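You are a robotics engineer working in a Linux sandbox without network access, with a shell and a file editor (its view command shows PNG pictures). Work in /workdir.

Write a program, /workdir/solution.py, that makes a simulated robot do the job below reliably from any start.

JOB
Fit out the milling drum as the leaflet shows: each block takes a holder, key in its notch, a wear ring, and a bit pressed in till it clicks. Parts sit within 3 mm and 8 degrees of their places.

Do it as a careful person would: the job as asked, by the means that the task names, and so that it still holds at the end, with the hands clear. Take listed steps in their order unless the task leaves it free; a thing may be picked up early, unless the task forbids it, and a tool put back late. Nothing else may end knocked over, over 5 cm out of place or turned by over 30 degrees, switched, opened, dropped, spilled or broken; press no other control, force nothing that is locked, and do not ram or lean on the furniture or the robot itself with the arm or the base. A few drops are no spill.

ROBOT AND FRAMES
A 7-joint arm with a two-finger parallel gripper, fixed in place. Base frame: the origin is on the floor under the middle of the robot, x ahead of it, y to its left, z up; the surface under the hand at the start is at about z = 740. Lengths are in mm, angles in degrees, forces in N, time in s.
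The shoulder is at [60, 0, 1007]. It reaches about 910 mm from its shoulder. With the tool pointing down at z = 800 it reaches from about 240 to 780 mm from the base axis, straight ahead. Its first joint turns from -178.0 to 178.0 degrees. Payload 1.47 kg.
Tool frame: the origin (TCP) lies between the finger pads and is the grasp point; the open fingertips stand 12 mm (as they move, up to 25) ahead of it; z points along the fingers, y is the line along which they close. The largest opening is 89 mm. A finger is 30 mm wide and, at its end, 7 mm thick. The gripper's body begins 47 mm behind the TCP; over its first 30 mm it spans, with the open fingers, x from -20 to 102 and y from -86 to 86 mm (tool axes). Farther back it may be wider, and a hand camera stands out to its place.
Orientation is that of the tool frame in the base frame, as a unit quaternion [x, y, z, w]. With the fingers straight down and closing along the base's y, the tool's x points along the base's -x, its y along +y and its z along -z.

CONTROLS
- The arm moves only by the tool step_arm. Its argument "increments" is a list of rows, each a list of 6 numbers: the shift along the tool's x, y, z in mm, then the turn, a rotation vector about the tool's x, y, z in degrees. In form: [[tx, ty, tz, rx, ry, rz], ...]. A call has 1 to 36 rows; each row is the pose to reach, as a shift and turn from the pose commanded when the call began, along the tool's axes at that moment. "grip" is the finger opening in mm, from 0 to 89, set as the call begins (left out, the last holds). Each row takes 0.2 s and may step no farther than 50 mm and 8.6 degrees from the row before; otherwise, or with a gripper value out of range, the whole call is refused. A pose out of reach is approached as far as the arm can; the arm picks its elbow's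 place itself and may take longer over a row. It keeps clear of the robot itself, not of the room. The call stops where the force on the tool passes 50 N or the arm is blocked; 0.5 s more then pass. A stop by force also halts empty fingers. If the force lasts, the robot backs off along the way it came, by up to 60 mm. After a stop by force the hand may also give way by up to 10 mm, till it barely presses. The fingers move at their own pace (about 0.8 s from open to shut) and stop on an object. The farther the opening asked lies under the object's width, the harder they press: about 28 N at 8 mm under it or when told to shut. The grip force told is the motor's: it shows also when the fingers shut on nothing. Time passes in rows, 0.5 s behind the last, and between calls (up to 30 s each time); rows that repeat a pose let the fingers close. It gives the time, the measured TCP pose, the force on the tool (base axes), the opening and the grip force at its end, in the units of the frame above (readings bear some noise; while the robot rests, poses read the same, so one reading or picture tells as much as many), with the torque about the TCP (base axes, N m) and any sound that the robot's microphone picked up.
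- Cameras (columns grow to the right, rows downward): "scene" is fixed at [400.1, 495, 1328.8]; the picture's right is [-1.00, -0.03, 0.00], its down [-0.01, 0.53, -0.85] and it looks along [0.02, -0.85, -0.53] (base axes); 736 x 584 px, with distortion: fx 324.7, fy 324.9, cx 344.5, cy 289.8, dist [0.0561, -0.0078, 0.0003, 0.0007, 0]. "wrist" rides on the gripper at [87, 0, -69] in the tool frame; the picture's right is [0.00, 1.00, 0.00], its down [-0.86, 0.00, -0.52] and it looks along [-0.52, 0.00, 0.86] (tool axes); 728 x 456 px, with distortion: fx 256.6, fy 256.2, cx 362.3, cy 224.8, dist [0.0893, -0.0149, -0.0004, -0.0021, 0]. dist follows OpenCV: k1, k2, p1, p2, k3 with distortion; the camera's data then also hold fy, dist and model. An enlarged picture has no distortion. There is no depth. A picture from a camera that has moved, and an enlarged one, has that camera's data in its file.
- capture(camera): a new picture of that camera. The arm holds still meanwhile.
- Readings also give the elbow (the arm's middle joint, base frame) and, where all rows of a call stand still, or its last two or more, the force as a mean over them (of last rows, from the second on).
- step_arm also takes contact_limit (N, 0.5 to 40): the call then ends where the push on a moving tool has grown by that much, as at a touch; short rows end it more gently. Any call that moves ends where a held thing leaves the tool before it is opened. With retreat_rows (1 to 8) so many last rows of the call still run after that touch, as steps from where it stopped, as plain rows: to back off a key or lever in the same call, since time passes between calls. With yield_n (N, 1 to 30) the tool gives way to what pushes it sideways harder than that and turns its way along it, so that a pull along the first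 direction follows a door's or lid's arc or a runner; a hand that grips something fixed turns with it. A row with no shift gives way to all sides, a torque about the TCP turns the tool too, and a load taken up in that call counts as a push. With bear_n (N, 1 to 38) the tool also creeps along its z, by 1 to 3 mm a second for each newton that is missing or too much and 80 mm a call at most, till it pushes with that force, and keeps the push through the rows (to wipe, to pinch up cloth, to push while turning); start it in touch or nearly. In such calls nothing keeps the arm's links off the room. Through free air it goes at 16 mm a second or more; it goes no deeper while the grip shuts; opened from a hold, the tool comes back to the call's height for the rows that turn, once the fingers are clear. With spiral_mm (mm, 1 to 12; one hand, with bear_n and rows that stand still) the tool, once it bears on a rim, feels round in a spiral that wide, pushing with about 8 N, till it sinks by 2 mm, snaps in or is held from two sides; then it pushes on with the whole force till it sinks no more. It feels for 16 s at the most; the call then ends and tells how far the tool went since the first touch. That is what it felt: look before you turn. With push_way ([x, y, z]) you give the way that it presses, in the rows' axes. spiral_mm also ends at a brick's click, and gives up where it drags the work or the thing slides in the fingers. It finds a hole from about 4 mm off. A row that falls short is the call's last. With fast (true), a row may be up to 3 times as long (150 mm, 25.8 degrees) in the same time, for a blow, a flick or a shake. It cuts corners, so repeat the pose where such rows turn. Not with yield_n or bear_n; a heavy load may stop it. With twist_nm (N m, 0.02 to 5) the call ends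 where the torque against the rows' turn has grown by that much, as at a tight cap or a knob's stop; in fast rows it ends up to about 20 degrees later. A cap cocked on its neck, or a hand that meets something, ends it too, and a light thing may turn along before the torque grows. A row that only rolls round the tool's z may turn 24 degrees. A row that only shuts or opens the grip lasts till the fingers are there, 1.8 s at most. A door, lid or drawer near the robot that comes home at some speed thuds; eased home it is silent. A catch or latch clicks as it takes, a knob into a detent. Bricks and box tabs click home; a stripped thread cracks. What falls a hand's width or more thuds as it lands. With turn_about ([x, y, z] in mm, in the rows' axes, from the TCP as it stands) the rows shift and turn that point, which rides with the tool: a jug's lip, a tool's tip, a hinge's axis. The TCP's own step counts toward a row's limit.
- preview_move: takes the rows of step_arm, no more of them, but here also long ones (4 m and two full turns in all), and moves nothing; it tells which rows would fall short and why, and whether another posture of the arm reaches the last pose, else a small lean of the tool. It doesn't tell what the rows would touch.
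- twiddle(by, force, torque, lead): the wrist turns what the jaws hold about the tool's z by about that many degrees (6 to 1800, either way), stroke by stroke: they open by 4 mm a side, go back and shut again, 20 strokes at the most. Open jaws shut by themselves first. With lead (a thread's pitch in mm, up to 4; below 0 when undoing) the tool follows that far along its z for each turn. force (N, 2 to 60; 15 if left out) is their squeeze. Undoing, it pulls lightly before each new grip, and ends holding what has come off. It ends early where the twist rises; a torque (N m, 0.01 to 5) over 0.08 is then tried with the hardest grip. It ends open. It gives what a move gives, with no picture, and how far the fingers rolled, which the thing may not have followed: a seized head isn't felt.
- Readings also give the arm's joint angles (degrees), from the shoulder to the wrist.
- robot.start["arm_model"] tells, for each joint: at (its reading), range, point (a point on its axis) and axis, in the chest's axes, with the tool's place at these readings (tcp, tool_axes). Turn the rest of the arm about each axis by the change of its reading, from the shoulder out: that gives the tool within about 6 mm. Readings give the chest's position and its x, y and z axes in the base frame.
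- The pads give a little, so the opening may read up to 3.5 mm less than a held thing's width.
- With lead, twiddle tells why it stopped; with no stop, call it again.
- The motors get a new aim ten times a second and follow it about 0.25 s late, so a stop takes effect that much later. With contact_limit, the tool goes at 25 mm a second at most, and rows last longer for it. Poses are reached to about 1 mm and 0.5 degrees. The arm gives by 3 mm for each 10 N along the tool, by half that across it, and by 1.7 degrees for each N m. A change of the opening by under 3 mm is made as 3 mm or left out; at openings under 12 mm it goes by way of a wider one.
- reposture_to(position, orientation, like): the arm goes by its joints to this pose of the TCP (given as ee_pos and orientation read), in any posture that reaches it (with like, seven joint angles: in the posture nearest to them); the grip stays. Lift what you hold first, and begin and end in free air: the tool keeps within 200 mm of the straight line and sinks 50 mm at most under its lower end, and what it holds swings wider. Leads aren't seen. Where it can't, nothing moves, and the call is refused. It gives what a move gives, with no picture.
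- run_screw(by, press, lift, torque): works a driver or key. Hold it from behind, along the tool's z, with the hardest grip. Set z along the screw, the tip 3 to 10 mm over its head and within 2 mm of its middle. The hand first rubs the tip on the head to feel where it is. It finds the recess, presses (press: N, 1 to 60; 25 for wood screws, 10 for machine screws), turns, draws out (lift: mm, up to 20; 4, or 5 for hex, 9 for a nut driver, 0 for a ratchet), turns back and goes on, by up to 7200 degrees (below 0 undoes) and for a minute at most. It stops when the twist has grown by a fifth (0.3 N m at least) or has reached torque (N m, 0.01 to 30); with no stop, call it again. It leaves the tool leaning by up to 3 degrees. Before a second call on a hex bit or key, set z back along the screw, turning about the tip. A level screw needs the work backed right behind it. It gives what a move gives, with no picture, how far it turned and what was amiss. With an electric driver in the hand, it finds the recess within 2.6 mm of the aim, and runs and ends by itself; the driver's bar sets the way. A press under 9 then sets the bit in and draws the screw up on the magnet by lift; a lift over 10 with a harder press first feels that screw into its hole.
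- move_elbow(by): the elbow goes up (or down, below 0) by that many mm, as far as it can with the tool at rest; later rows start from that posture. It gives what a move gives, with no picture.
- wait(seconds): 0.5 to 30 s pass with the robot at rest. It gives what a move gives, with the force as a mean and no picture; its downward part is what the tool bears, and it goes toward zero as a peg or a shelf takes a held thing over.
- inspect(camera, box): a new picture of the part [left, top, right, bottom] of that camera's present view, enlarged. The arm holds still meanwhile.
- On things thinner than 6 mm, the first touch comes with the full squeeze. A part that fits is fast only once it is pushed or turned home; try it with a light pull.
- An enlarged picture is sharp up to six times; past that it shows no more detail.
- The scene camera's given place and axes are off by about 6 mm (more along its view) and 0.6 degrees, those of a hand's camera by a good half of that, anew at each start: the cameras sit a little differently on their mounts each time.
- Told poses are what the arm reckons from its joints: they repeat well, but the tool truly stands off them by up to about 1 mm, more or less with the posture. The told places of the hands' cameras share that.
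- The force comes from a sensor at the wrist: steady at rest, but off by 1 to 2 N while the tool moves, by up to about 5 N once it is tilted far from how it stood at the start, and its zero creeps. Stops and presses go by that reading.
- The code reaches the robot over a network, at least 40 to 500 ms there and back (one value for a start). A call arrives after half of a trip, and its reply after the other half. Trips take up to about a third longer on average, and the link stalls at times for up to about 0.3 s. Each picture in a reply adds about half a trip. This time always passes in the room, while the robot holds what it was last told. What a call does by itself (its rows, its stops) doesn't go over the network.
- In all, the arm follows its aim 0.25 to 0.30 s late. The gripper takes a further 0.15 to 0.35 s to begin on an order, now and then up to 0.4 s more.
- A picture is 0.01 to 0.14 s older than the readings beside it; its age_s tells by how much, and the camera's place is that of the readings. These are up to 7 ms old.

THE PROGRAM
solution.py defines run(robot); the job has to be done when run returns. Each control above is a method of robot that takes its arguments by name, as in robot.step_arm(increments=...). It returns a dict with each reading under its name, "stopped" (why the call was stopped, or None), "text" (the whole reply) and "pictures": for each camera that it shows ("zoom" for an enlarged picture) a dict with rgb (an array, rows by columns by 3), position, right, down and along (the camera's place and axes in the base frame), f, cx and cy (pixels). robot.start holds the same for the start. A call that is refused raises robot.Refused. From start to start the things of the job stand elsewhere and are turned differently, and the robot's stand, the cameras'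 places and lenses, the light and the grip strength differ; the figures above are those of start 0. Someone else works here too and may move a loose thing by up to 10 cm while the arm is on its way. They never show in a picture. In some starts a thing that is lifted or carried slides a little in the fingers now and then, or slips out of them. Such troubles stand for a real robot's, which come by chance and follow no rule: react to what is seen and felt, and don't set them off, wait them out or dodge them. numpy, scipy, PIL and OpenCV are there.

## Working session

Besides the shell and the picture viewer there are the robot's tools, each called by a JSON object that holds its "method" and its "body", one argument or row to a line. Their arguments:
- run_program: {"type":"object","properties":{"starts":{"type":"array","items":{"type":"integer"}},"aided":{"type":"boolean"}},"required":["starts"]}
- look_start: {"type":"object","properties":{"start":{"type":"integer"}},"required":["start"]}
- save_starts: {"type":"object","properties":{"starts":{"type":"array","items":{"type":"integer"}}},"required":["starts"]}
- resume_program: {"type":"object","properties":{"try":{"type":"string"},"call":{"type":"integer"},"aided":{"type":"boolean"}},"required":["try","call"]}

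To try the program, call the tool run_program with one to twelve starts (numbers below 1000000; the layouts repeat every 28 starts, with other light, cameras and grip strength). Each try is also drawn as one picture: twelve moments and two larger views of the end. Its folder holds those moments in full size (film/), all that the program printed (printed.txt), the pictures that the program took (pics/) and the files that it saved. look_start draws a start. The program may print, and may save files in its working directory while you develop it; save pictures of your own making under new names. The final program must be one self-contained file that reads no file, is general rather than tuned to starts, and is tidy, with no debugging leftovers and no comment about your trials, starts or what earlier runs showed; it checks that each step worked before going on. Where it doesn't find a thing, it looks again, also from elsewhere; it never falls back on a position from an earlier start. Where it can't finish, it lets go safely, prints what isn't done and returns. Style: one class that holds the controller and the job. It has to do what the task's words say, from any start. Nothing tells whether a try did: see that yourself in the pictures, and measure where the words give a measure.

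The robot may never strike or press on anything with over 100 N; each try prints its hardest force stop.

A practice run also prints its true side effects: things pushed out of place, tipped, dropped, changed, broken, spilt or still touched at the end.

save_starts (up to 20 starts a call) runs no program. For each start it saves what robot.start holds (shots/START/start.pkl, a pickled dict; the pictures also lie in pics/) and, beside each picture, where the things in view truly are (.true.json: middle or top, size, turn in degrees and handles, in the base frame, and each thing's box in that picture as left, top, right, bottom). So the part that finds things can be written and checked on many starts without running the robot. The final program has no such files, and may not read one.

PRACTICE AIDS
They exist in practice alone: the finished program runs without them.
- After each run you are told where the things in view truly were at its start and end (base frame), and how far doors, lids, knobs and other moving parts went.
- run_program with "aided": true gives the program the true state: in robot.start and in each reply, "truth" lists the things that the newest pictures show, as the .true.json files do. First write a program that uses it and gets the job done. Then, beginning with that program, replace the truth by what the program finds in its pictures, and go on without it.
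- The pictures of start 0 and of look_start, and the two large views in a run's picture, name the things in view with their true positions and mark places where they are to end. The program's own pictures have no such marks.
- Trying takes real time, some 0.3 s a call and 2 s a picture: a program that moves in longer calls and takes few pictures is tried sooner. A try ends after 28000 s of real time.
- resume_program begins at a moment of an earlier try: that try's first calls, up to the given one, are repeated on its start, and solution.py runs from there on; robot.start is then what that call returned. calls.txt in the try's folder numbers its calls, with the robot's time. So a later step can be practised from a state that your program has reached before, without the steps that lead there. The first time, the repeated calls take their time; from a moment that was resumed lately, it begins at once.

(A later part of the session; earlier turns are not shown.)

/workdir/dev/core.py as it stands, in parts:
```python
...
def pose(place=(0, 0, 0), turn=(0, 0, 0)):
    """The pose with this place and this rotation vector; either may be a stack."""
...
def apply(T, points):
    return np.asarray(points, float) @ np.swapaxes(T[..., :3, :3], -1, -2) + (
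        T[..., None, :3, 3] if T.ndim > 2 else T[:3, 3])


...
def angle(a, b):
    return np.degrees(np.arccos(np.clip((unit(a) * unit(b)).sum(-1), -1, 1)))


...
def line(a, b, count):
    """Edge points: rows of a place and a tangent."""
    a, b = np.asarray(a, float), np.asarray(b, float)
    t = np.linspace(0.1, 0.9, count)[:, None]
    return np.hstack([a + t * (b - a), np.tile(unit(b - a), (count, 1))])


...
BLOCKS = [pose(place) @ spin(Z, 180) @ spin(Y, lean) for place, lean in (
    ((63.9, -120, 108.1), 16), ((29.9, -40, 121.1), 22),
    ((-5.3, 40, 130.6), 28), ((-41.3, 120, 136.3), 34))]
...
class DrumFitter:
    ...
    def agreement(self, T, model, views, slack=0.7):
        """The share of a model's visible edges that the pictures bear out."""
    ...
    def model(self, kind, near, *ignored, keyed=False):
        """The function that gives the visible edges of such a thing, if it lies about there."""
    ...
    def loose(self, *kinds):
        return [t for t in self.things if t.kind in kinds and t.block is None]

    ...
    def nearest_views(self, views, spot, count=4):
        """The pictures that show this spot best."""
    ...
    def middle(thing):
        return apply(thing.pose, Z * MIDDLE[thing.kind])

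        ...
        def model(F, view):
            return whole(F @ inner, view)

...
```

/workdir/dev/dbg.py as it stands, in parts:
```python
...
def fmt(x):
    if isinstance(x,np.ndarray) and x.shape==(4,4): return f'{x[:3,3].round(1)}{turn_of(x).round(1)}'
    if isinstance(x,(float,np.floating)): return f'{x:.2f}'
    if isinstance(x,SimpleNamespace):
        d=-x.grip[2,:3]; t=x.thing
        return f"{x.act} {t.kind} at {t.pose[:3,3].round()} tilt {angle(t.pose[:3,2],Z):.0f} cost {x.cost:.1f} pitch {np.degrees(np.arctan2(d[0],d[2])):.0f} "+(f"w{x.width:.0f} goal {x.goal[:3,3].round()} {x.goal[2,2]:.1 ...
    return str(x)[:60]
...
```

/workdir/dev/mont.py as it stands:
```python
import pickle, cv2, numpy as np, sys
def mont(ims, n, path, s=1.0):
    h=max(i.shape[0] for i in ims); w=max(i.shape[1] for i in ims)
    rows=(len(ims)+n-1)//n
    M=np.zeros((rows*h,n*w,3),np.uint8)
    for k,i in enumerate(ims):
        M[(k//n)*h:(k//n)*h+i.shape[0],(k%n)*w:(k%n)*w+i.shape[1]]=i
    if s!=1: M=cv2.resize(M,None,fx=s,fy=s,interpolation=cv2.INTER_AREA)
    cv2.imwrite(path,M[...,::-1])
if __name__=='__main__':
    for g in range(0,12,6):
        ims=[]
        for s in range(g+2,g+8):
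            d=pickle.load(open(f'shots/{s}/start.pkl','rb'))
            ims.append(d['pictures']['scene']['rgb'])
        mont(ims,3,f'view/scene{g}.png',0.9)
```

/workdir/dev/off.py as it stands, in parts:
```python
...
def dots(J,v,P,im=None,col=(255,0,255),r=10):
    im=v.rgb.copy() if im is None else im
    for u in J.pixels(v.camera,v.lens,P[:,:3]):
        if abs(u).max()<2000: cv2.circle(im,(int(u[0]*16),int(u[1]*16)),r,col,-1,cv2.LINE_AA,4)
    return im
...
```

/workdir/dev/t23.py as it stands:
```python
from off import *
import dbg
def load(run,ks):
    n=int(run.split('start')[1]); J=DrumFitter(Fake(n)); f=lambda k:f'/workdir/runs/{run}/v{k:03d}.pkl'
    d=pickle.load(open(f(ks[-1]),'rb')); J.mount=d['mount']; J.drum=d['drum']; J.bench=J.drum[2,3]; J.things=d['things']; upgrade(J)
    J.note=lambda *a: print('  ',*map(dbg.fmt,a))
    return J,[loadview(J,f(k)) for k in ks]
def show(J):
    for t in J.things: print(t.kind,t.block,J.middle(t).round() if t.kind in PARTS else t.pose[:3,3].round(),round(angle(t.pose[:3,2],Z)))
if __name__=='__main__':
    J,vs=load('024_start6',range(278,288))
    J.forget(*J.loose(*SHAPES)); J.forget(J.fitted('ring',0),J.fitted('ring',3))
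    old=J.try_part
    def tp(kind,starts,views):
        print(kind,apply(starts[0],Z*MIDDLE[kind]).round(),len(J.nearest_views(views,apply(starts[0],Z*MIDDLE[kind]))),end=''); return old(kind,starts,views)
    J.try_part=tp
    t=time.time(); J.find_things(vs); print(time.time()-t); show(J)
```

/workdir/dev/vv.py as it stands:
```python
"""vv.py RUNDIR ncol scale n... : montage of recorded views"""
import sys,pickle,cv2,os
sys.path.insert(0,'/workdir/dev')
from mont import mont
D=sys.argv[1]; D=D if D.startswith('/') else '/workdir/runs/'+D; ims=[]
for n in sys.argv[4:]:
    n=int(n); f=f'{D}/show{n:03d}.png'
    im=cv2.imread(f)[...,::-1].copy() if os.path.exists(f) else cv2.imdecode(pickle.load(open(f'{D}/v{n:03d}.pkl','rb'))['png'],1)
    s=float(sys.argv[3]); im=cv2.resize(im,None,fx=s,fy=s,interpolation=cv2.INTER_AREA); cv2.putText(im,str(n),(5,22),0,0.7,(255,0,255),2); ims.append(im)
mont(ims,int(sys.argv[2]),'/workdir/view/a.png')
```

```bash
cd /workdir/dev; python3 s.py 035 68 911 915 74 75 76 77 78 79 81 82 | grep -v -E "seat 0\.[6-9]|\( |push" | cut -c1-150
```

```text
# 035_start68
[33 v16] suspect [413.82 -365.45 743.76] 0.52 [401.4 -371. 755.1][49.4 -9.3 60.2]
[69 v26] refit holder 0.29 [-0.6 -0.4 0.1][-0.2 0.4 0. ]
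[69 v26] second thoughts 0.28 [-0.7 -0.7 0.7][-0.1 0.4 0. ]
[69 v26] !!! the holder isn't where it was
[92 v34] key 25.21 18.00
[128 v41] plan shift holder at [474. 471. 763.] tilt 90 cost 13.9 pitch -90 w44 goal [396. 576. 762.] 0.0
[194 v54] plan shift holder at [326. -33. 763.] tilt 90 cost 14.7 pitch -105 w44 goal [530. -268. 765.] 0.0
[209 v56] in hand 0.75 [-6.3 0.3 0.4][-0.3 14.3 0. ]
[230 v60] refit holder 0.78 [-0.4 -6. 1. ][-0.7 0.1 0. ]
[349 v85] plan shift bit at [420. -425. 778.] tilt 101 cost 5.2 pitch 90 w38 goal [454. -575. 759.] 0.0
[369 v89] refit ring 0.37 [-0.9 -2.3 -4.8][-4.6 3.6 -0. ]
[369 v89] second thoughts 0.85 [-8. -10.2 -9.4][-34.7 33.1 2.7]
[459 v105] seat 0.00 [0. -0. 0.][0. -0. -0.] 111
[459 v105] !!! the block doesn't look as it should
[465 v105] lowered [-0.4 -0.7 -35.9][0.2 -0.1 0.1] stopped in row 17: the force on the tool changed by as much
[488 v111] refit bit 0.38 [-1.1 1.8 -0.8][4.2 1.6 0. ]
[488 v111] second thoughts 0.79 [5.6 -4.2 -1.4][0. 0.2 124.1]
[499 v113] seat 0.00 [0. -0. 0.][0. -0. -0.] 108
[501 v113] in [0.1 0.8 23.8][-0. -0.1 -0.2] [-0.3, 0.9, -7.4]
[540 v118] seat 0.00 [0. -0. 0.][-0. -0. 0.] 92
[540 v118] !!! the block doesn't look as it should
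[546 v118] lowered [-0. -0.5 -36.6][-0.1 0.2 0.1] stopped in row 17: the force on the tool changed by as much
[582 v126] seat 0.00 [0. -0. 0.][-0. -0. 0.] 91
# 035_start74
[37 v16] suspect [336.46 -132.92 743.06] 0.43 [325.6 -146.8 755.1][-69.9 -65.2 54.9]
[95 v29] in hand 0.66 [1.6 0.1 -3.8][0.1 -0.9 -0. ]
[97 v29] in [-1.1 -0.7 7.2][-0. 0.6 0. ] [-0.5, 0.7, -5.9]
[98 v29] on [-0.9 -0.8 6.8][-0.3 0.2 -0.3] [0.0, 0.8, -6.3]
[100 v29] notch 3 7.99
[102 v29] notch -3 6.94
[104 v29] notch 6 9.43
[106 v29] notch -6 9.71
[108 v29] notch 9 1.62
[138] heard thud
[138] STOP the held thing left the tool; the commanded pose is now the measured one
[138 v35] !!! the holder slipped out of the fingers
[173 v45] plan shift holder at [536. 380. 823.] tilt 171 cost 13.9 pitch -150 w44 goal [490. -389. 761.] 0.0
[186 v46] short [-9.6 1. 4.3][-0.1 -0.5 -0.3] [-31. 70. 4. 48. -41. 110. 142.]
[186 v46] !!! the arm didn't get where it was sent (out of reach)
[193 v46] lowered [41.6 -0.4 -24.1][0. -0.2 -0.2] stopped in row 6: the force on the tool changed by as much a
[208 v49] refit holder 0.04 [4. 0.6 -3.6][3.2 -10.8 0. ]
[208 v49] second thoughts 0.10 [25.1 20. 79.2][57.6 -103.6 2.9]
[208 v49] !!! the holder isn't where it was
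[232 v57] key 17.99 24.00
[248 v59] in [-0.3 0. 9.2][-0.4 0.1 -0.1] [-0.4, -0.2, -4.3]
[249 v59] on [-0.2 0.2 9.2][-0.4 -0.1 0.1] [-0.3, -0.3, -4.2]
[251 v59] notch 3 9.50
[253 v59] notch -3 9.40
[255 v59] notch 6 9.75
[257 v59] notch -6 9.64
[259 v59] notch 9 9.59
[261 v59] notch -9 9.76
[263 v59] notch 12 9.49
[265 v59] notch -12 9.48
[267 v59] notch 15 8.05
[269 v59] notch -15 9.95
[271 v59] notch 18 0.61
[291 v64] plan shift holder at [278. 431. 762.] tilt 90 cost 14.6 pitch 135 w83 goal [490. -389. 765.] 0.0
[323 v69] refit holder 0.01 [-1.8 -0.5 0.7][-0.2 0. -0. ]
[323 v69] second thoughts 0.03 [-48.3 -11.9 43. ][-44.3 69.4 -32.7]
[323 v69] !!! the holder isn't where it was
[360 v79] in [-0.7 0.7 9.3][0.1 -0. -0. ] [0.9, -0.9, -4.5]
[361 v79] on [-0.6 0.8 9.3][0. -0.2 -0. ] [0.4, -0.7, -3.9]
[363 v79] notch 3 9.37
[365 v79] notch -3 9.50
[367 v79] notch 6 9.10
[369 v79] notch -6 9.55
[371 v79] notch 9 9.37
[373 v79] notch -9 9.66
[375 v79] notch 12 -0.27
[473 v101] plan shift bit at [287. -143. 755.] tilt 79 cost 3.9 pitch -60 w38 goal [474. -368. 758.] 0.0
[484 v103] in hand 0.78 [-0.3 0.6 3.5][0. -0.5 -0. ]
[494 v105] refit ring 0.17 [0. -0.5 -3.1][-0.1 4.5 -0. ]
[494 v105] second thoughts 0.85 [0.8 -21.1 22.8][-89.9 -3.8 -14.7]
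[505 v107] in hand 0.77 [1.1 0.5 -3.5][0.2 -1.4 -0. ]
[507 v107] in [-0.2 0.6 1.2][-0. -0.1 -0.2] [-1.2, -0.6, -0.9]
[527 v114] refit bit 0.25 [-2.8 -0.4 -0.3][1. 2.7 0. ]
[527 v114] second thoughts 0.77 [1.2 -6.5 -0.2][-1.3 0.3 -111.1]
[566 v119] refit bit 0.76 [0.4 0.2 -3.6][-0.7 0.2 -0. ]
[577 v121] in hand 0.72 [7.8 -0.2 -1.8][0.1 0.4 0. ]
[610 v125] refit bit 0.29 [3. 3.6 -0.8][2.6 -4.3 0. ]
[610 v125] second thoughts 0.73 [-10.6 1.7 -0.2][-0.1 0.2 0.1]
[662 v132] seat 0.00 [0. 0. 0.][0. -0. 0.] 103
[662 v132] !!! the block doesn't look as it should
[668 v132] lowered [-1.2 -0.5 -36. ][-0.3 -0.1 0.2] stopped in row 17: the force on the tool changed by as much
[696 v138] refit bit 0.77 [-4.5 0.3 -0.7][0.2 0. 0. ]
[707 v140] seat 0.00 [0. 0. 0.][0. -0. 0.] 98
# 035_start75
[79 v26] short [100.1 23.2 -32.1][-14.7 -10.8 -7. ] [34. 61. 102. 146. -80. 134. 120.]
[121 v35] refit holder 0.06 [0.1 0.1 0. ][-0. 0. 0.]
[121 v35] !!! the holder isn't where it was
[181 v50] key 21.95 18.00
[193 v52] in hand 0.70 [5.3 0.3 1. ][-0.4 -17.2 1.4]
[294 v72] in [0. 0.6 2.5][0.1 -0.1 -0.2] [-0.4, -0.1, -0.4]
[295 v72] spiral [0.3 0.7 -5.3][-0.3 0.4 0.1] None
[307 v75] plan shift bit at [821. 407. 778.] tilt 102 cost 6.1 pitch 45 w38 goal [805. 78. 758.] 0.0
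[373 v88] refit bit 0.78 [1.9 3.5 -1.2][-0.3 -0.3 -0. ]
# 035_start76
[96 v29] in hand 0.69 [0.5 -0.7 -5.8][0.5 0.9 -0. ]
[100 v30] in [-1.7 -0.6 8.6][-0. 0.1 0.4] [0.4, -2.5, -3.5]
[101 v30] on [-1. -0.2 8. ][-0.2 -0.2 0.2] [-0.1, -1.1, -4.8]
[103 v30] notch 3 -0.08
[127 v36] refit holder 0.12 [-0. 0.1 0.1][-0.1 -0. -0. ]
[127 v36] !!! the holder isn't where it was
[200 v53] in hand 0.69 [2.5 -0.5 1. ][0.2 -17.9 0. ]
[206 v54] in [-0.1 0.1 10. ][0.2 -0. 0.4] [-1.0, -1.0, -6.2]
[207 v54] on [0.1 0.1 9.8][0.4 -0.5 0.6] [-1.5, -1.0, -4.9]
[209 v54] notch 3 10.41
[211 v54] notch -3 8.99
[213 v54] notch 6 10.34
[215 v54] notch -6 0.89
[281 v68] in [-0.4 0. 1.7][-0.1 0. 0.3] [-1.0, 0.0, 0.1]
[282 v68] on [-0.1 0.2 1.5][-0. -0.3 -0.3] [-0.1, 0.4, -0.7]
[317 v76] plan shift bit at [475. -196. 749.] tilt 77 cost 5.5 pitch 90 w38 goal [454. -565. 759.] 0.0
[352] heard thud
[352] STOP the held thing left the tool; the commanded pose is now the measured one
[352 v81] !!! the ring slipped out of the fingers
[382 v91] refit bit 0.07 [1.6 1. 0.4][-1.3 -4.9 -0. ]
[382 v91] second thoughts 0.13 [26.5 -49.1 68.6][-107.6 42.1 68.6]
[382 v91] !!! the bit isn't where it was
[452 v108] in hand 0.74 [-1. -0.7 1.9][0. -3.7 0. ]
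[454 v108] in [0. 0.2 40.3][-0.2 -0.1 -0.2] [-1.0, -0.3, -2.5]
[455] STOP stopped in row 1: it sank and bears again, or is held from two sides; the commanded pose is now the measured o
[455 v108] spiral [-0.3 0.2 19.3][1.1 -0.2 -0.2] stopped in row 1: it sank and bears again, or is held from t
[531 v118] in hand 0.72 [2.9 -0.3 -7.7][0. -2.8 0. ]
[570 v124] seat 0.00 [0. 0. -0.][-0. -0. -0.] 93
[570 v124] !!! the block doesn't look as it should
[574] heard thud
[574] STOP stopped in row 6: the held thing left the tool; the commanded pose is now the measured one
[618 v136] seat 0.00 [0. 0. -0.][-0. -0. -0.] 96
# 035_start77
[63] heard thud
[63] STOP the held thing left the tool; the commanded pose is now the measured one
[63 v21] !!! the holder slipped out of the fingers
[94 v31] in [-1.1 0.7 11.6][0.2 0.2 -0.3] [0.6, 1.9, -2.3]
[95 v31] on [-0.9 0.4 10.8][-0.1 -0.2 -0.5] [0.5, 1.9, -2.9]
[97 v31] notch 3 13.05
[99 v31] notch -3 3.10
[103 v32] refit holder 0.43 [0.7 -0.3 -0.2][0.5 0.5 0.3]
[193 v50] key 23.66 15.00
[193 v50] plan shift holder at [674. 294. 763.] tilt 91 cost 12.3 pitch 105 w44 goal [610. -392. 765.] 0.0
[225 v55] refit holder 0.79 [0.8 -4.9 0.4][-0.2 0.1 -0. ]
[243 v58] in hand 0.68 [3.4 -0.6 0.9][0.6 -12.9 -1.4]
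[249 v59] in [0.1 0.1 8.5][0.1 -0. 0. ] [-0.7, -0.8, -6.6]
[250 v59] on [0.5 0.4 7.3][0.2 -0.6 0.6] [-1.1, -0.1, -5.4]
[252 v59] notch 3 0.36
[294 v68] in hand 0.77 [0.6 0.1 -0.6][0.1 -3.3 -0. ]
[341 v78] in hand 0.74 [1.3 0.1 -4.1][0.1 -1.6 -0. ]
[439 v97] seat 0.00 [0. 0. -0.][0. 0. -0.] 91
[439 v97] !!! the block doesn't look as it should
[445 v97] lowered [0.3 -0.5 -36.6][-0.1 0.1 -0. ] stopped in row 16: the force on the tool changed by as much
[482 v105] in [-0.7 0.1 40.5][0.1 0.4 -0.2] [-0.7, 0.3, -3.5]
[483] STOP stopped in row 1: it sank and bears again, or is held from two sides; the commanded pose is now the measured o
[483 v105] spiral [-0. -0.7 19.8][-0.6 -0.1 0.5] stopped in row 1: it sank and bears again, or is held from t
[519 v110] seat 0.00 [-0. 0. 0.][0. 0. 0.] 89
[519 v110] !!! the block doesn't look as it should
[525 v110] lowered [0.5 -0.4 -35.5][0. -0.1 -0.1] stopped in row 17: the force on the tool changed by as much
[551 v116] refit bit 0.80 [3.7 1.1 -0.2][-0.3 0. 0. ]
[562 v118] seat 0.00 [-0. 0. 0.][0. 0. 0.] 88
[603 v123] seat 0.00 [0. -0. 0.][-0. -0. -0.] 88
[603 v123] !!! the block doesn't look as it should
[609 v123] lowered [-0.2 0.5 -35. ][-0.3 0. -0.1] stopped in row 17: the force on the tool changed by as much
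[649 v131] seat 0.49 [-0.2 -0. 0.2][-0. 0. 0.] 88
# 035_start78
[55 v22] in hand 0.65 [-1.3 -0.1 -6.2][-0.6 0.5 1.6]
[206 v53] in [0. -0.1 2.6][0.2 -0.2 -0.3] [-0.2, 0.0, -1.0]
[207 v53] spiral [-1.1 -1.8 -3.9][0.5 -0.9 -2.7] None
[229 v58] in [-0.3 0.1 1.7][0. 0.1 -0.3] [-0.9, -0.3, -0.4]
[230 v58] on [-0. 0.3 1.7][-0.1 0. -0.4] [-1.0, -0.5, -0.5]
[281 v68] in [-1. 0.7 2.7][0. -0.1 0.3] [-0.7, -0.3, -0.3]
[282 v68] spiral [1.1 -0.7 -3. ][0.1 0.6 -1.1] None
[403 v87] seat 0.00 [0. -0. 0.][-0. -0. -0.] 102
[403 v87] !!! the block doesn't look as it should
[409 v87] lowered [-0. -0.4 -35. ][0.1 0.1 0.4] stopped in row 17: the force on the tool changed by as much
[450 v95] in [-0.4 -1.5 24.9][-0.4 0.1 -0.3] [0.2, 1.5, -6.1]
[487 v100] seat 0.00 [-0. -0. 0.][0. -0. 0.] 90
[487 v100] !!! the block doesn't look as it should
[493 v100] lowered [0.7 0. -37.1][0.2 0.2 0.1] stopped in row 17: the force on the tool changed by as much
# 035_start79
[71 v26] refit holder 0.27 [0.9 0.4 -1.1][-0.9 -0.2 -0. ]
[71 v26] second thoughts 0.27 [0.9 0.2 -0.9][-0.9 -0.2 0. ]
[71 v26] !!! the holder isn't where it was
[158 v48] key 26.56 18.00
[170 v50] in hand 0.68 [7.4 0.1 3. ][-0.4 -53.2 -0.2]
[176 v51] in [-0.9 1.1 9. ][0. 0.2 -0.3] [0.6, -0.8, -4.7]
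[177 v51] on [-0.9 1. 8.9][0.2 -0.1 0.2] [0.0, -0.9, -3.3]
[179 v51] notch 3 8.88
[181 v51] notch -3 9.55
[183 v51] notch 6 7.53
[185 v51] notch -6 9.88
[187 v51] notch 9 -0.28
[378 v89] in hand 0.83 [-0.2 0.2 3.2][0. 0.2 0. ]
[380 v89] in [0.8 -0.5 27.3][0. -0.2 -0. ] [0.8, 0.1, -6.6]
[411 v92] plan shift bit at [613. -254. 758.] tilt 90 cost 6.6 pitch -90 w38 goal [574. -351. 757.] 0.0
[419 v94] in hand 0.80 [0.7 -0.6 2.2][0.2 3.6 0. ]
[421 v94] lowered [-0.5 -0. -5.1][-0. 0.1 0.1] stopped in row 8: the force on the tool changed by as much a
[433 v96] refit bit 0.79 [0.6 -1.5 -3.1][-0.6 0.5 -0. ]
[474 v101] plan roll bit at [553. -197. 757.] tilt 89 cost 5.9 pitch -0 [-24. -4. 0.]
[479 v102] bears [0.03 -0.69 0.52] [0.8, 0.1, 2.6]
[480 v102] shoved [-46. -7. -2.] [-0.1, 0.3, 5.2] None
[489 v104] refit bit 0.27 [0.2 -3.9 -1.2][-2.9 -1.9 -0. ]
[489 v104] second thoughts 0.76 [-13.2 -3.7 -0.1][-0.2 0.2 -1.4]
# 035_start81
[417 v89] plan shove bit at [598. -205. 759.] tilt 89 cost 5.5 pitch -12 [93. 37. 0.]
[423 v90] shoved [19. 8. 1.] [-1.4, -0.2, -0.1] stopped in row 21: the force on the tool changed by as much
[434 v92] refit bit 0.28 [-3. 0.2 -1.6][-0.7 5. 0. ]
[434 v92] second thoughts 0.35 [12. -60.5 54.4][-84.7 -41.2 -20.1]
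[434 v92] !!! the bit isn't where it was
[452 v98] plan shove bit at [599. -203. 759.] tilt 89 cost 5.5 pitch -12 [95. 33. 0.]
[458 v99] shoved [20. 7. 0.] [-1.3, 0.0, -1.2] stopped in row 20: the force on the tool changed by as much
[469 v101] refit bit 0.15 [-0.7 -0. -0.7][-0.7 2.1 0. ]
[469 v101] second thoughts 0.28 [-39.4 -6.2 92.1][-156.9 10.8 -72.7]
[469 v101] !!! the bit isn't where it was
# 035_start82
[210 v52] in hand 0.79 [0.6 0.3 -2.4][-0. -3.2 0. ]
[235 v57] in hand 0.75 [0.9 0.6 -0.2][-0. -3.5 -0. ]
[237 v57] in [0.4 -0.2 2.6][-0.2 0.2 -0.2] [-0.7, -0.4, -0.4]
[238 v57] spiral [-1. 1.1 -2.7][-0.8 -0.5 -0.3] None
[275 v65] plan roll bit at [718. 226. 759.] tilt 89 cost 8.5 pitch -0 [-9. 8. -0.]
[282 v66] bears [0.59 0.57 -2.72] [-1.6, -0.8, 4.5]
[283 v66] shoved [-16. 17. -2.] [0.3, -1.0, 4.4] None
[294 v68] refit bit 0.70 [3. 6.7 0.5][7.5 -3.7 0. ]
[294 v68] plan shift bit at [705. 237. 754.] tilt 83 cost 7.5 pitch 75 w19 goal [62. 724. 760.] 0.0
[305 v70] in hand 0.78 [0.1 0.8 -0.5][-0. 3.1 0. ]
[333 v74] in [1. -0.1 2.1][0. -0.3 0.1] [-0.5, -1.0, 0.4]
[334 v74] on [0.5 0.5 1.6][0. -0.3 0.1] [-0.3, -0.6, -0.3]
[342 v77] check ring 3 0.85 [1.9 -0.1 -0.9] 0.20
[413 v88] in [0.2 1.9 23.7][0.4 -0.1 -0.1] [-0.6, -0.3, -8.1]
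# 035_start911
[249] STOP stopped in row 4: the held thing left the tool; the commanded pose is now the measured one
[249 v61] !!! the ring slipped out of the fingers
[297 v73] in [0.1 -0.2 1.3][0.4 0.1 0.2] [-1.1, -0.1, 0.4]
[319] heard thud
[319] STOP the held thing left the tool; the commanded pose is now the measured one
[319 v77] !!! the ring slipped out of the fingers
[523 v113] in hand 0.77 [1.7 0.4 -4.6][-0.2 -1.1 0. ]
[525 v114] seat 0.00 [-0. 0. -0.][-0. -0. -0.] 89
[525 v114] !!! the block doesn't look as it should
[530 v114] lowered [1.4 -0.1 -36.5][0. 0.2 -0.1] stopped in row 18: the force on the tool changed by as much
[559 v120] refit bit 0.77 [-0.1 0.7 -3.5][-0.5 -0.4 -0. ]
[569 v122] seat 0.00 [-0. 0. -0.][-0. -0. -0.] 121
# 035_start915
[79 v26] short [100.7 24.3 -33.7][-14.5 -11.2 -6.7] [34. 60. 102. 146. -79. 132. 120.]
[232 v57] in [0.9 0.2 1.3][0.1 -0.1 0.1] [-0.2, -0.1, 0.5]
[257 v62] in [-0.6 0.4 3.3][-0. -0.1 -0.2] [-0.7, -0.4, 0.4]
[258 v62] spiral [-1.4 1.1 -2.3][-1. -0.7 0.2] None
[270 v65] plan shift bit at [821. 408. 779.] tilt 102 cost 6.2 pitch 45 w38 goal [806. 80. 759.] 0.0
[336 v78] refit bit 0.83 [3.2 3.6 -0.4][-0.3 -0.4 0. ]
[394 v85] in [-0.8 0. 23.9][0.1 0.4 0.2] [0.8, 1.7, -6.3]
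```

```bash
cd /workdir/dev; python3 vv.py 035_start77 3 0.6 97 105 110 118 123 131; grep -n "seat" ../runs/035_start77/log.txt | tail -9
```

```text
146:[341 v78] seat 0.63 [-0.  -0.  -0.1][ 0. -0.  0.] 86
158:[369 v83] seat 0.76 [ 0.2 -0.2 -0.1][-0.  0. -0.] 118
174:[405 v92] seat 0.75 [ 0.   0.2 -0.3][-0.  0.  0.] 119
195:[439 v97] seat 0.00 [ 0.  0. -0.][ 0.  0. -0.] 91
211:[480 v105] seat 0.72 [-0.1 -0.4 -0.4][ 0. -0. -0.] 119
234:[519 v110] seat 0.00 [-0.  0.  0.][0. 0. 0.] 89
250:[562 v118] seat 0.00 [-0.  0.  0.][0. 0. 0.] 88
272:[603 v123] seat 0.00 [ 0. -0.  0.][-0. -0. -0.] 88
288:[649 v131] seat 0.49 [-0.2 -0.   0.2][-0.  0.  0.] 88
```

View /workdir/view/a.png

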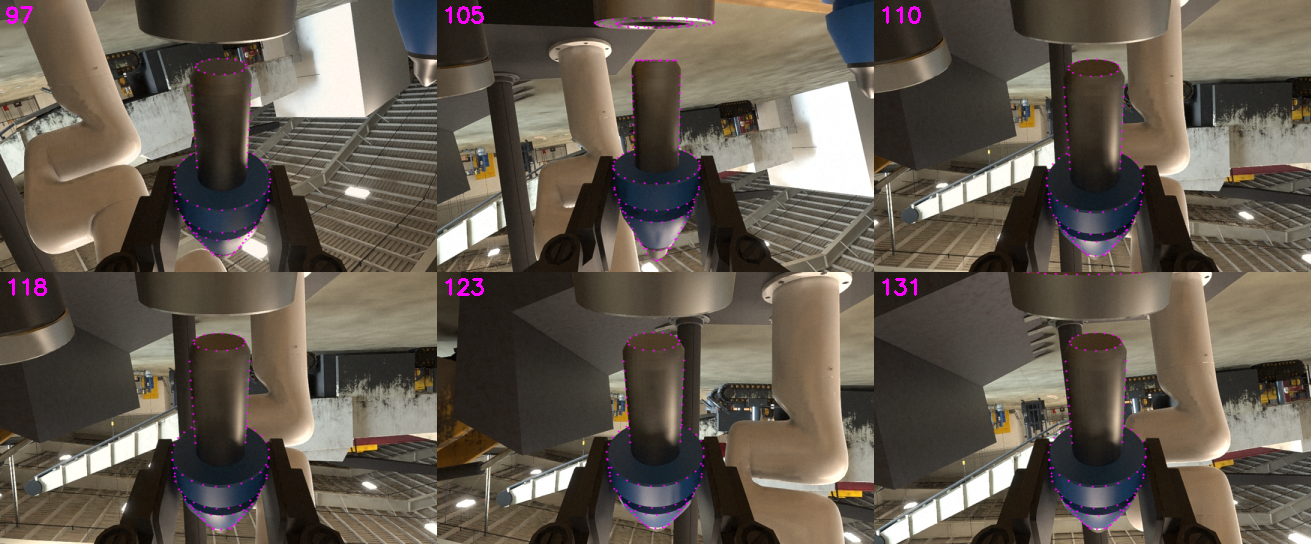

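```bash
cd /workdir/dev; cat off.py | head -50; cat > t35.py <<'E'
from t23 import *
import re,glob
truth={80:[[439,411,853],[357,442,865],[275,473,874],[193,504,879]],
68:[[551,-120,853],[516,-40,865],[479,40,874],[443,120,879]],
911:[[601,-171,853],[565,-90,865],[529,-10,874],[493,70,879]],
915:[[510,340,853],[428,372,865],[346,403,874],[263,433,879]],
74:[[551,30,853],[516,110,865],[480,190,874],[443,270,879]],
78:[[545,304,853],[464,336,865],[381,367,874],[299,398,879]],
82:[[616,304,853],[534,336,865],[452,367,874],[370,398,879]]}
for n,t in truth.items():
    d=pickle.load(open(f'/workdir/runs/035_start{n}/v020.pkl','rb'))
    est=np.array([apply(d['drum']@B,Z*(41.5-35)) for B in BLOCKS])
    print(n,dbg.fmt(d['mount']),dbg.fmt(d['drum']),(est-t).round(1).tolist())
E
python3 t35.py; python3 vv.py 035_start80 3 0.6 2 3 4 5 6 7
```

```text
import pickle, json, sys, time, glob
sys.path.insert(0,'/workdir/dev')
from core import *
from mont import mont
np.set_printoptions(suppress=True,precision=2,linewidth=170)
class Fake:
    class Refused(Exception): pass
    def __init__(s,n): s.start=pickle.load(open(f'/workdir/shots/{n%28}/start.pkl','rb'))
def truth(n):
    T={}
    for c in ['scene','wrist']:
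        for t in json.load(open(f'/workdir/shots/{n%28}/pics/000_{c}.true.json'))['things']:
            T[(t['name'],tuple(t['centre']))]=t
    return list(T.values())
def dots(J,v,P,im=None,col=(255,0,255),r=10):
    im=v.rgb.copy() if im is None else im
    for u in J.pixels(v.camera,v.lens,P[:,:3]):
        if abs(u).max()<2000: cv2.circle(im,(int(u[0]*16),int(u[1]*16)),r,col,-1,cv2.LINE_AA,4)
    return im
def loadview(J,path):
    d=pickle.load(open(path,'rb')); pic=dict(d['pic'],rgb=cv2.imdecode(d['png'],1))
    J.tool=d['tool']; J.opening=d['opening']; v=J.view(pic,d['on_hand']); v.d=d; return v
def survey(n):
    D=[d for d in sorted(glob.glob(f'/workdir/runs/01[0-3]_start{n}')) if len(glob.glob(d+'/v*.pkl'))>8][-1]
    F=sorted(glob.glob(D+'/v*.pkl')); J=DrumFitter(Fake(n)); d=pickle.load(open(F[-1],'rb')); J.mount=d['mount']; J.drum=d['drum']; J.bench=J.drum[2,3]
    vs=[loadview(J,f) for f in F[1:]]
    J.raw=[v for v in vs if 'dist' in v.lens]; vs=[v for v in vs if 'dist' not in v.lens]
    J.calib=vs[:-5]; J.row=vs[-5:]; return J
def mosaic(J,views,s=1.0,z=10,xr=(480,-260),yr=(640,-640)):
    B,A=np.meshgrid(np.arange(*yr,-s),np.arange(*xr,-s)); P=apply(J.drum,np.stack([A,B,0*A+z],-1).reshape(-1,3)).reshape(*A.shape,3)
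    out=np.zeros(A.shape+(3,)); best=np.full(A.shape,1e9)
    for v in views:
        c=J.sample(v,v.rgb.astype('f4'),P); d=np.linalg.norm(P-v.camera[:3,3],axis=-1)+(500 if 'dist' in v.lens else 0)
        m=np.isfinite(c[...,0])&(d<best); out[m]=c[m]; best[m]=d[m]
    return out.astype('u1')
def record(n):
    D=[d for d in sorted(glob.glob(f'/workdir/runs/*_start{n}')) if glob.glob(d+'/rec.pkl')][-1]
    rec=pickle.load(open(D+'/rec.pkl','rb')); J=DrumFitter(Fake(n)); f=lambda k:f'{D}/v{k:03d}.pkl'
    d=pickle.load(open(f(rec['row'][-1]),'rb')); J.mount=d['mount']; J.drum=d['drum']; J.bench=J.drum[2,3]
    J.calib=[loadview(J,f(k)) for k in rec['calib']]; J.row=[loadview(J,f(k)) for k in rec['row']]
    J.close=[(T,[loadview(J,f(k)) for k in ks]) for T,ks in rec['close']]; J.raw=[]
    return J
def scene(n):
    import os
    J=record(n); f=f'/workdir/dev/cache/{n}.pkl'
    if os.path.exists(f): J.things=pickle.load(open(f,'rb'))
    else:
        J.find_things(J.row+J.calib[1:]); os.makedirs('/workdir/dev/cache',exist_ok=True); pickle.dump(J.things,open(f,'wb'))
    return J
def state(run,call):
80 [ 3.6  2.2 -8.8][ 0.3  0.2 -0.4] [313.  452.9 740.4][-0.  -0.  45.7] [[3.3, 2.5, 1.7], [3.8, 2.6, 2.5], [3.6, 1.9, 2.7], [2.8, 0.6, 3.0]]
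68 [ 0.4  2.7 -1.5][0.4 0.2 0.2] [490.2   0.9 739.8][0.  0.  0.2] [[1.9, 1.1, 1.1], [1.9, 1.0, 1.9], [2.7, 0.8, 2.1], [1.8, 0.7, 2.5]]
911 [-3.1  1.9  2.6][-0.1  0.3 -0.1] [540.4 -50.8 738.8][0.  0.  0.1] [[1.8, 0.3, 0.1], [3.0, -0.8, 0.9], [3.0, -0.9, 1.1], [2.2, -0.9, 1.5]]
915 [-2.  -0.9 -4.8][0.  0.1 0. ] [382.3 382.2 740.5][-0.  -0.  45.3] [[1.2, 2.0, 1.9], [2.0, 1.6, 2.6], [2.0, 1.4, 2.8], [2.4, 1.7, 3.2]]
74 [ 1.5 -2.   6.2][ 0.2 -0.3  0. ] [489.9 149.4 739.1][0.  0.  0.1] [[1.2, -0.5, 0.4], [1.4, -0.5, 1.2], [1.4, -0.6, 1.4], [1.7, -0.7, 1.7]]
78 [-1.4 -1.1  4.4][ 0.1  0.2 -0.1] [417.8 347.1 739.4][ 0.   0.  45.2] [[1.7, 2.7, 0.8], [1.5, 2.4, 1.6], [2.5, 2.3, 1.8], [1.9, 1.7, 2.1]]
82 [1.1 0.4 1.9][-0.1  0.2  0.1] [488.5 347.4 740.6][-0.  -0.  45.4] [[1.6, 3.4, 2.0], [2.3, 2.9, 2.8], [2.1, 2.5, 3.0], [1.5, 1.5, 3.3]]
```

View /workdir/view/a.png

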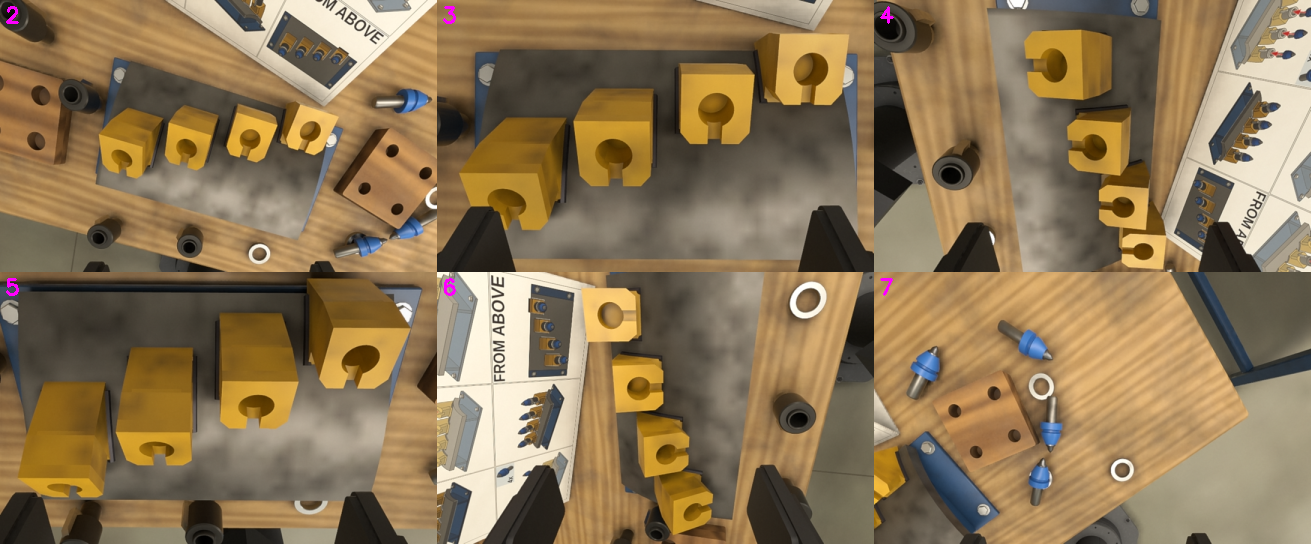

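```bash
cd /workdir/dev; cat > t36.py <<'E'
from t23 import *
for k in (17,112,114,118,129):
    J,vs=load('035_start80',[k]); print(k); 
    for t in J.things:
        if t.block is None: print('  ',t.kind,J.middle(t).round(1) if t.kind in PARTS else dbg.fmt(t.pose),round(angle(t.pose[:3,2],Z)),round(t.mark,2))
E
python3 t36.py; python3 vv.py 035_start80 3 0.6 8 9 119 120 121 127
```

```text
17
   leaflet [407.8 612.  740.4][-0.   0.  30.9] 0 0.0
   holder stand [ 53.8 669.1 740.4][ 0.  -0.  45.1] 0 0.0
   bit stand [560.8 259.4 740.4][ -0.   -0.  121.1] 0 0.0
   bit [697.4 199.4 760.2] 91 0.54
   bit [633.  369.7 759.6] 88 0.49
   bit [568.7 150.7 759.6] 89 0.55
   bit [478.  161.  764.8] 73 0.52
   holder [167.1 628.9 790.6] 1 0.48
   holder [197.3 337.2 790.6] 1 0.65
   holder [157.2 753.7 791.6] 2 0.51
   holder [ 71.1 424.5 790.5] 1 0.54
   ring [637.2 177.5 745.4] 0 0.63
   ring [292.8 236.5 745.7] 1 0.67
   ring [513.1  10.4 745.5] 0 0.65
   ring [478.  161.  745.4] 0 0.0
112
   leaflet [407.8 612.  740.4][-0.   0.  30.9] 0 0.0
   holder stand [ 53.8 669.1 740.4][ 0.  -0.  45.1] 0 0.0
   bit stand [560.8 259.4 740.4][ -0.   -0.  121.1] 0 0.0
   bit [697.4 199.4 760.2] 91 0.54
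   bit [633.  369.7 759.6] 88 0.49
   bit [565.7 150.3 759.2] 90 1.0
   bit [478.  161.  764.8] 73 0.52
   ring [485.1 378.3 783.8] 63 0.57
114
   leaflet [407.8 612.  740.4][-0.   0.  30.9] 0 0.0
   holder stand [ 53.8 669.1 740.4][ 0.  -0.  45.1] 0 0.0
   bit stand [560.8 259.4 740.4][ -0.   -0.  121.1] 0 0.0
   bit [697.4 199.4 760.2] 91 0.54
   bit [633.3 369.9 760.7] 89 1.0
   bit [565.7 150.3 759.2] 90 1.0
   bit [478.  161.  764.8] 73 0.52
   ring [485.1 378.3 783.8] 63 0.57
118
   leaflet [407.8 612.  740.4][-0.   0.  30.9] 0 0.0
   holder stand [ 53.8 669.1 740.4][ 0.  -0.  45.1] 0 0.0
   bit stand [560.8 259.4 740.4][ -0.   -0.  121.1] 0 0.0
   bit [697.4 199.4 760.2] 91 0.54
   bit [671.8   5.2 760.1] 90 1.0
   bit [565.7 150.3 759.2] 90 1.0
   bit [478.  161.  764.8] 73 0.52
129
   bit [568.1 151.  760.4] 90 1.0
   bit [476.5 160.9 764. ] 76 0.52
   leaflet [405.5 611.3 740.4][-0.  -0.  30.9] 0 0.0
   holder stand [ 53.8 668.5 740.4][ 0.  -0.  45.3] 0 0.0
   bit stand [560.9 260.  740.6][ -0.    0.  121.1] 0 0.0
   bit [703.6 197.  759.5] 89 0.6
   bit [676.7  -1.2 759.3] 89 0.63
```

View /workdir/view/a.png

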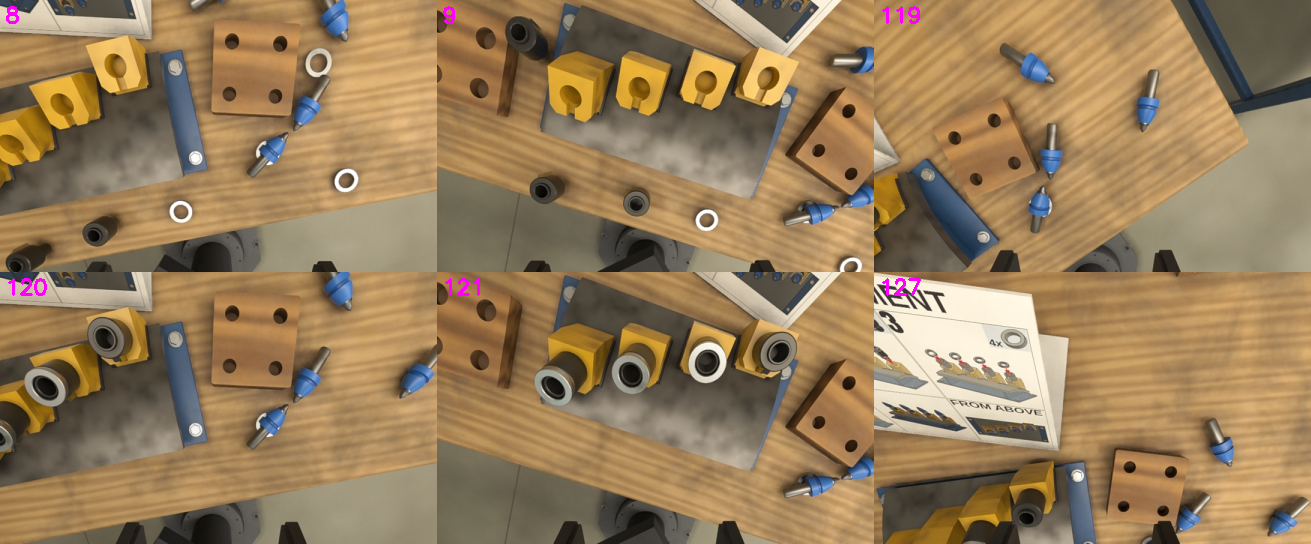

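```bash
cd /workdir/dev; cat > t37.py <<'E'
from t23 import *
J,vs=load('035_start80',range(115,130)); vs=vs[:-1]
T=pose([601.6,615.5,793.4],[34.1,78.7,91.3]); spot=np.array([616.7,606.39,828.37])
best=J.nearest_views(vs,spot); m=J.model('ring',spot)
ims=[]
for v in best:
    E=m(T,v); print(v.camera[:3,3].round(),len(E),J.agreement(T,m,[v]))
    im=dots(J,v,np.vstack([line(a,b,30) for a in J.loose('leaflet')[0:1] for a,b in [(apply(a.pose,LEAFLET_TOP+210*Y),apply(a.pose,LEAFLET_TOP-210*Y)),(apply(a.pose,-210*Y),apply(a.pose,LEAFLET_TOP-210*Y)),(apply(a.pose,193*X-210*Y),apply(a.pose,LEAFLET_TOP-210*Y))]]),col=(0,255,0),r=20)
    ims.append(dots(J,v,E,im) if len(E) else im)
J2,v2=load('035_start80',range(97,102))
T=J2.things[-1].pose; J3,_=load('035_start80',[112]); T=J3.loose('ring')[0].pose
v2=v2[:-1]; m=J2.model('ring',T[:3,3])
for v in J2.nearest_views(v2,T[:3,3]):
    E=m(T,v); print(len(E),J2.agreement(T,m,[v])); ims.append(dots(J2,v,E))
mont([cv2.resize(i,None,fx=.7,fy=.7) for i in ims],3,'/workdir/view/a.png')
E
python3 t37.py
```

```text
[ 473.  517. 1188.] 0 0.0
[ 628.  362. 1188.] 0 0.0
[ 435.  573. 1239.] 0 0.0
[ 598.  410. 1238.] 51 0.8620107816284789
27 0.5404985988215116
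51 0.510446309242865
```

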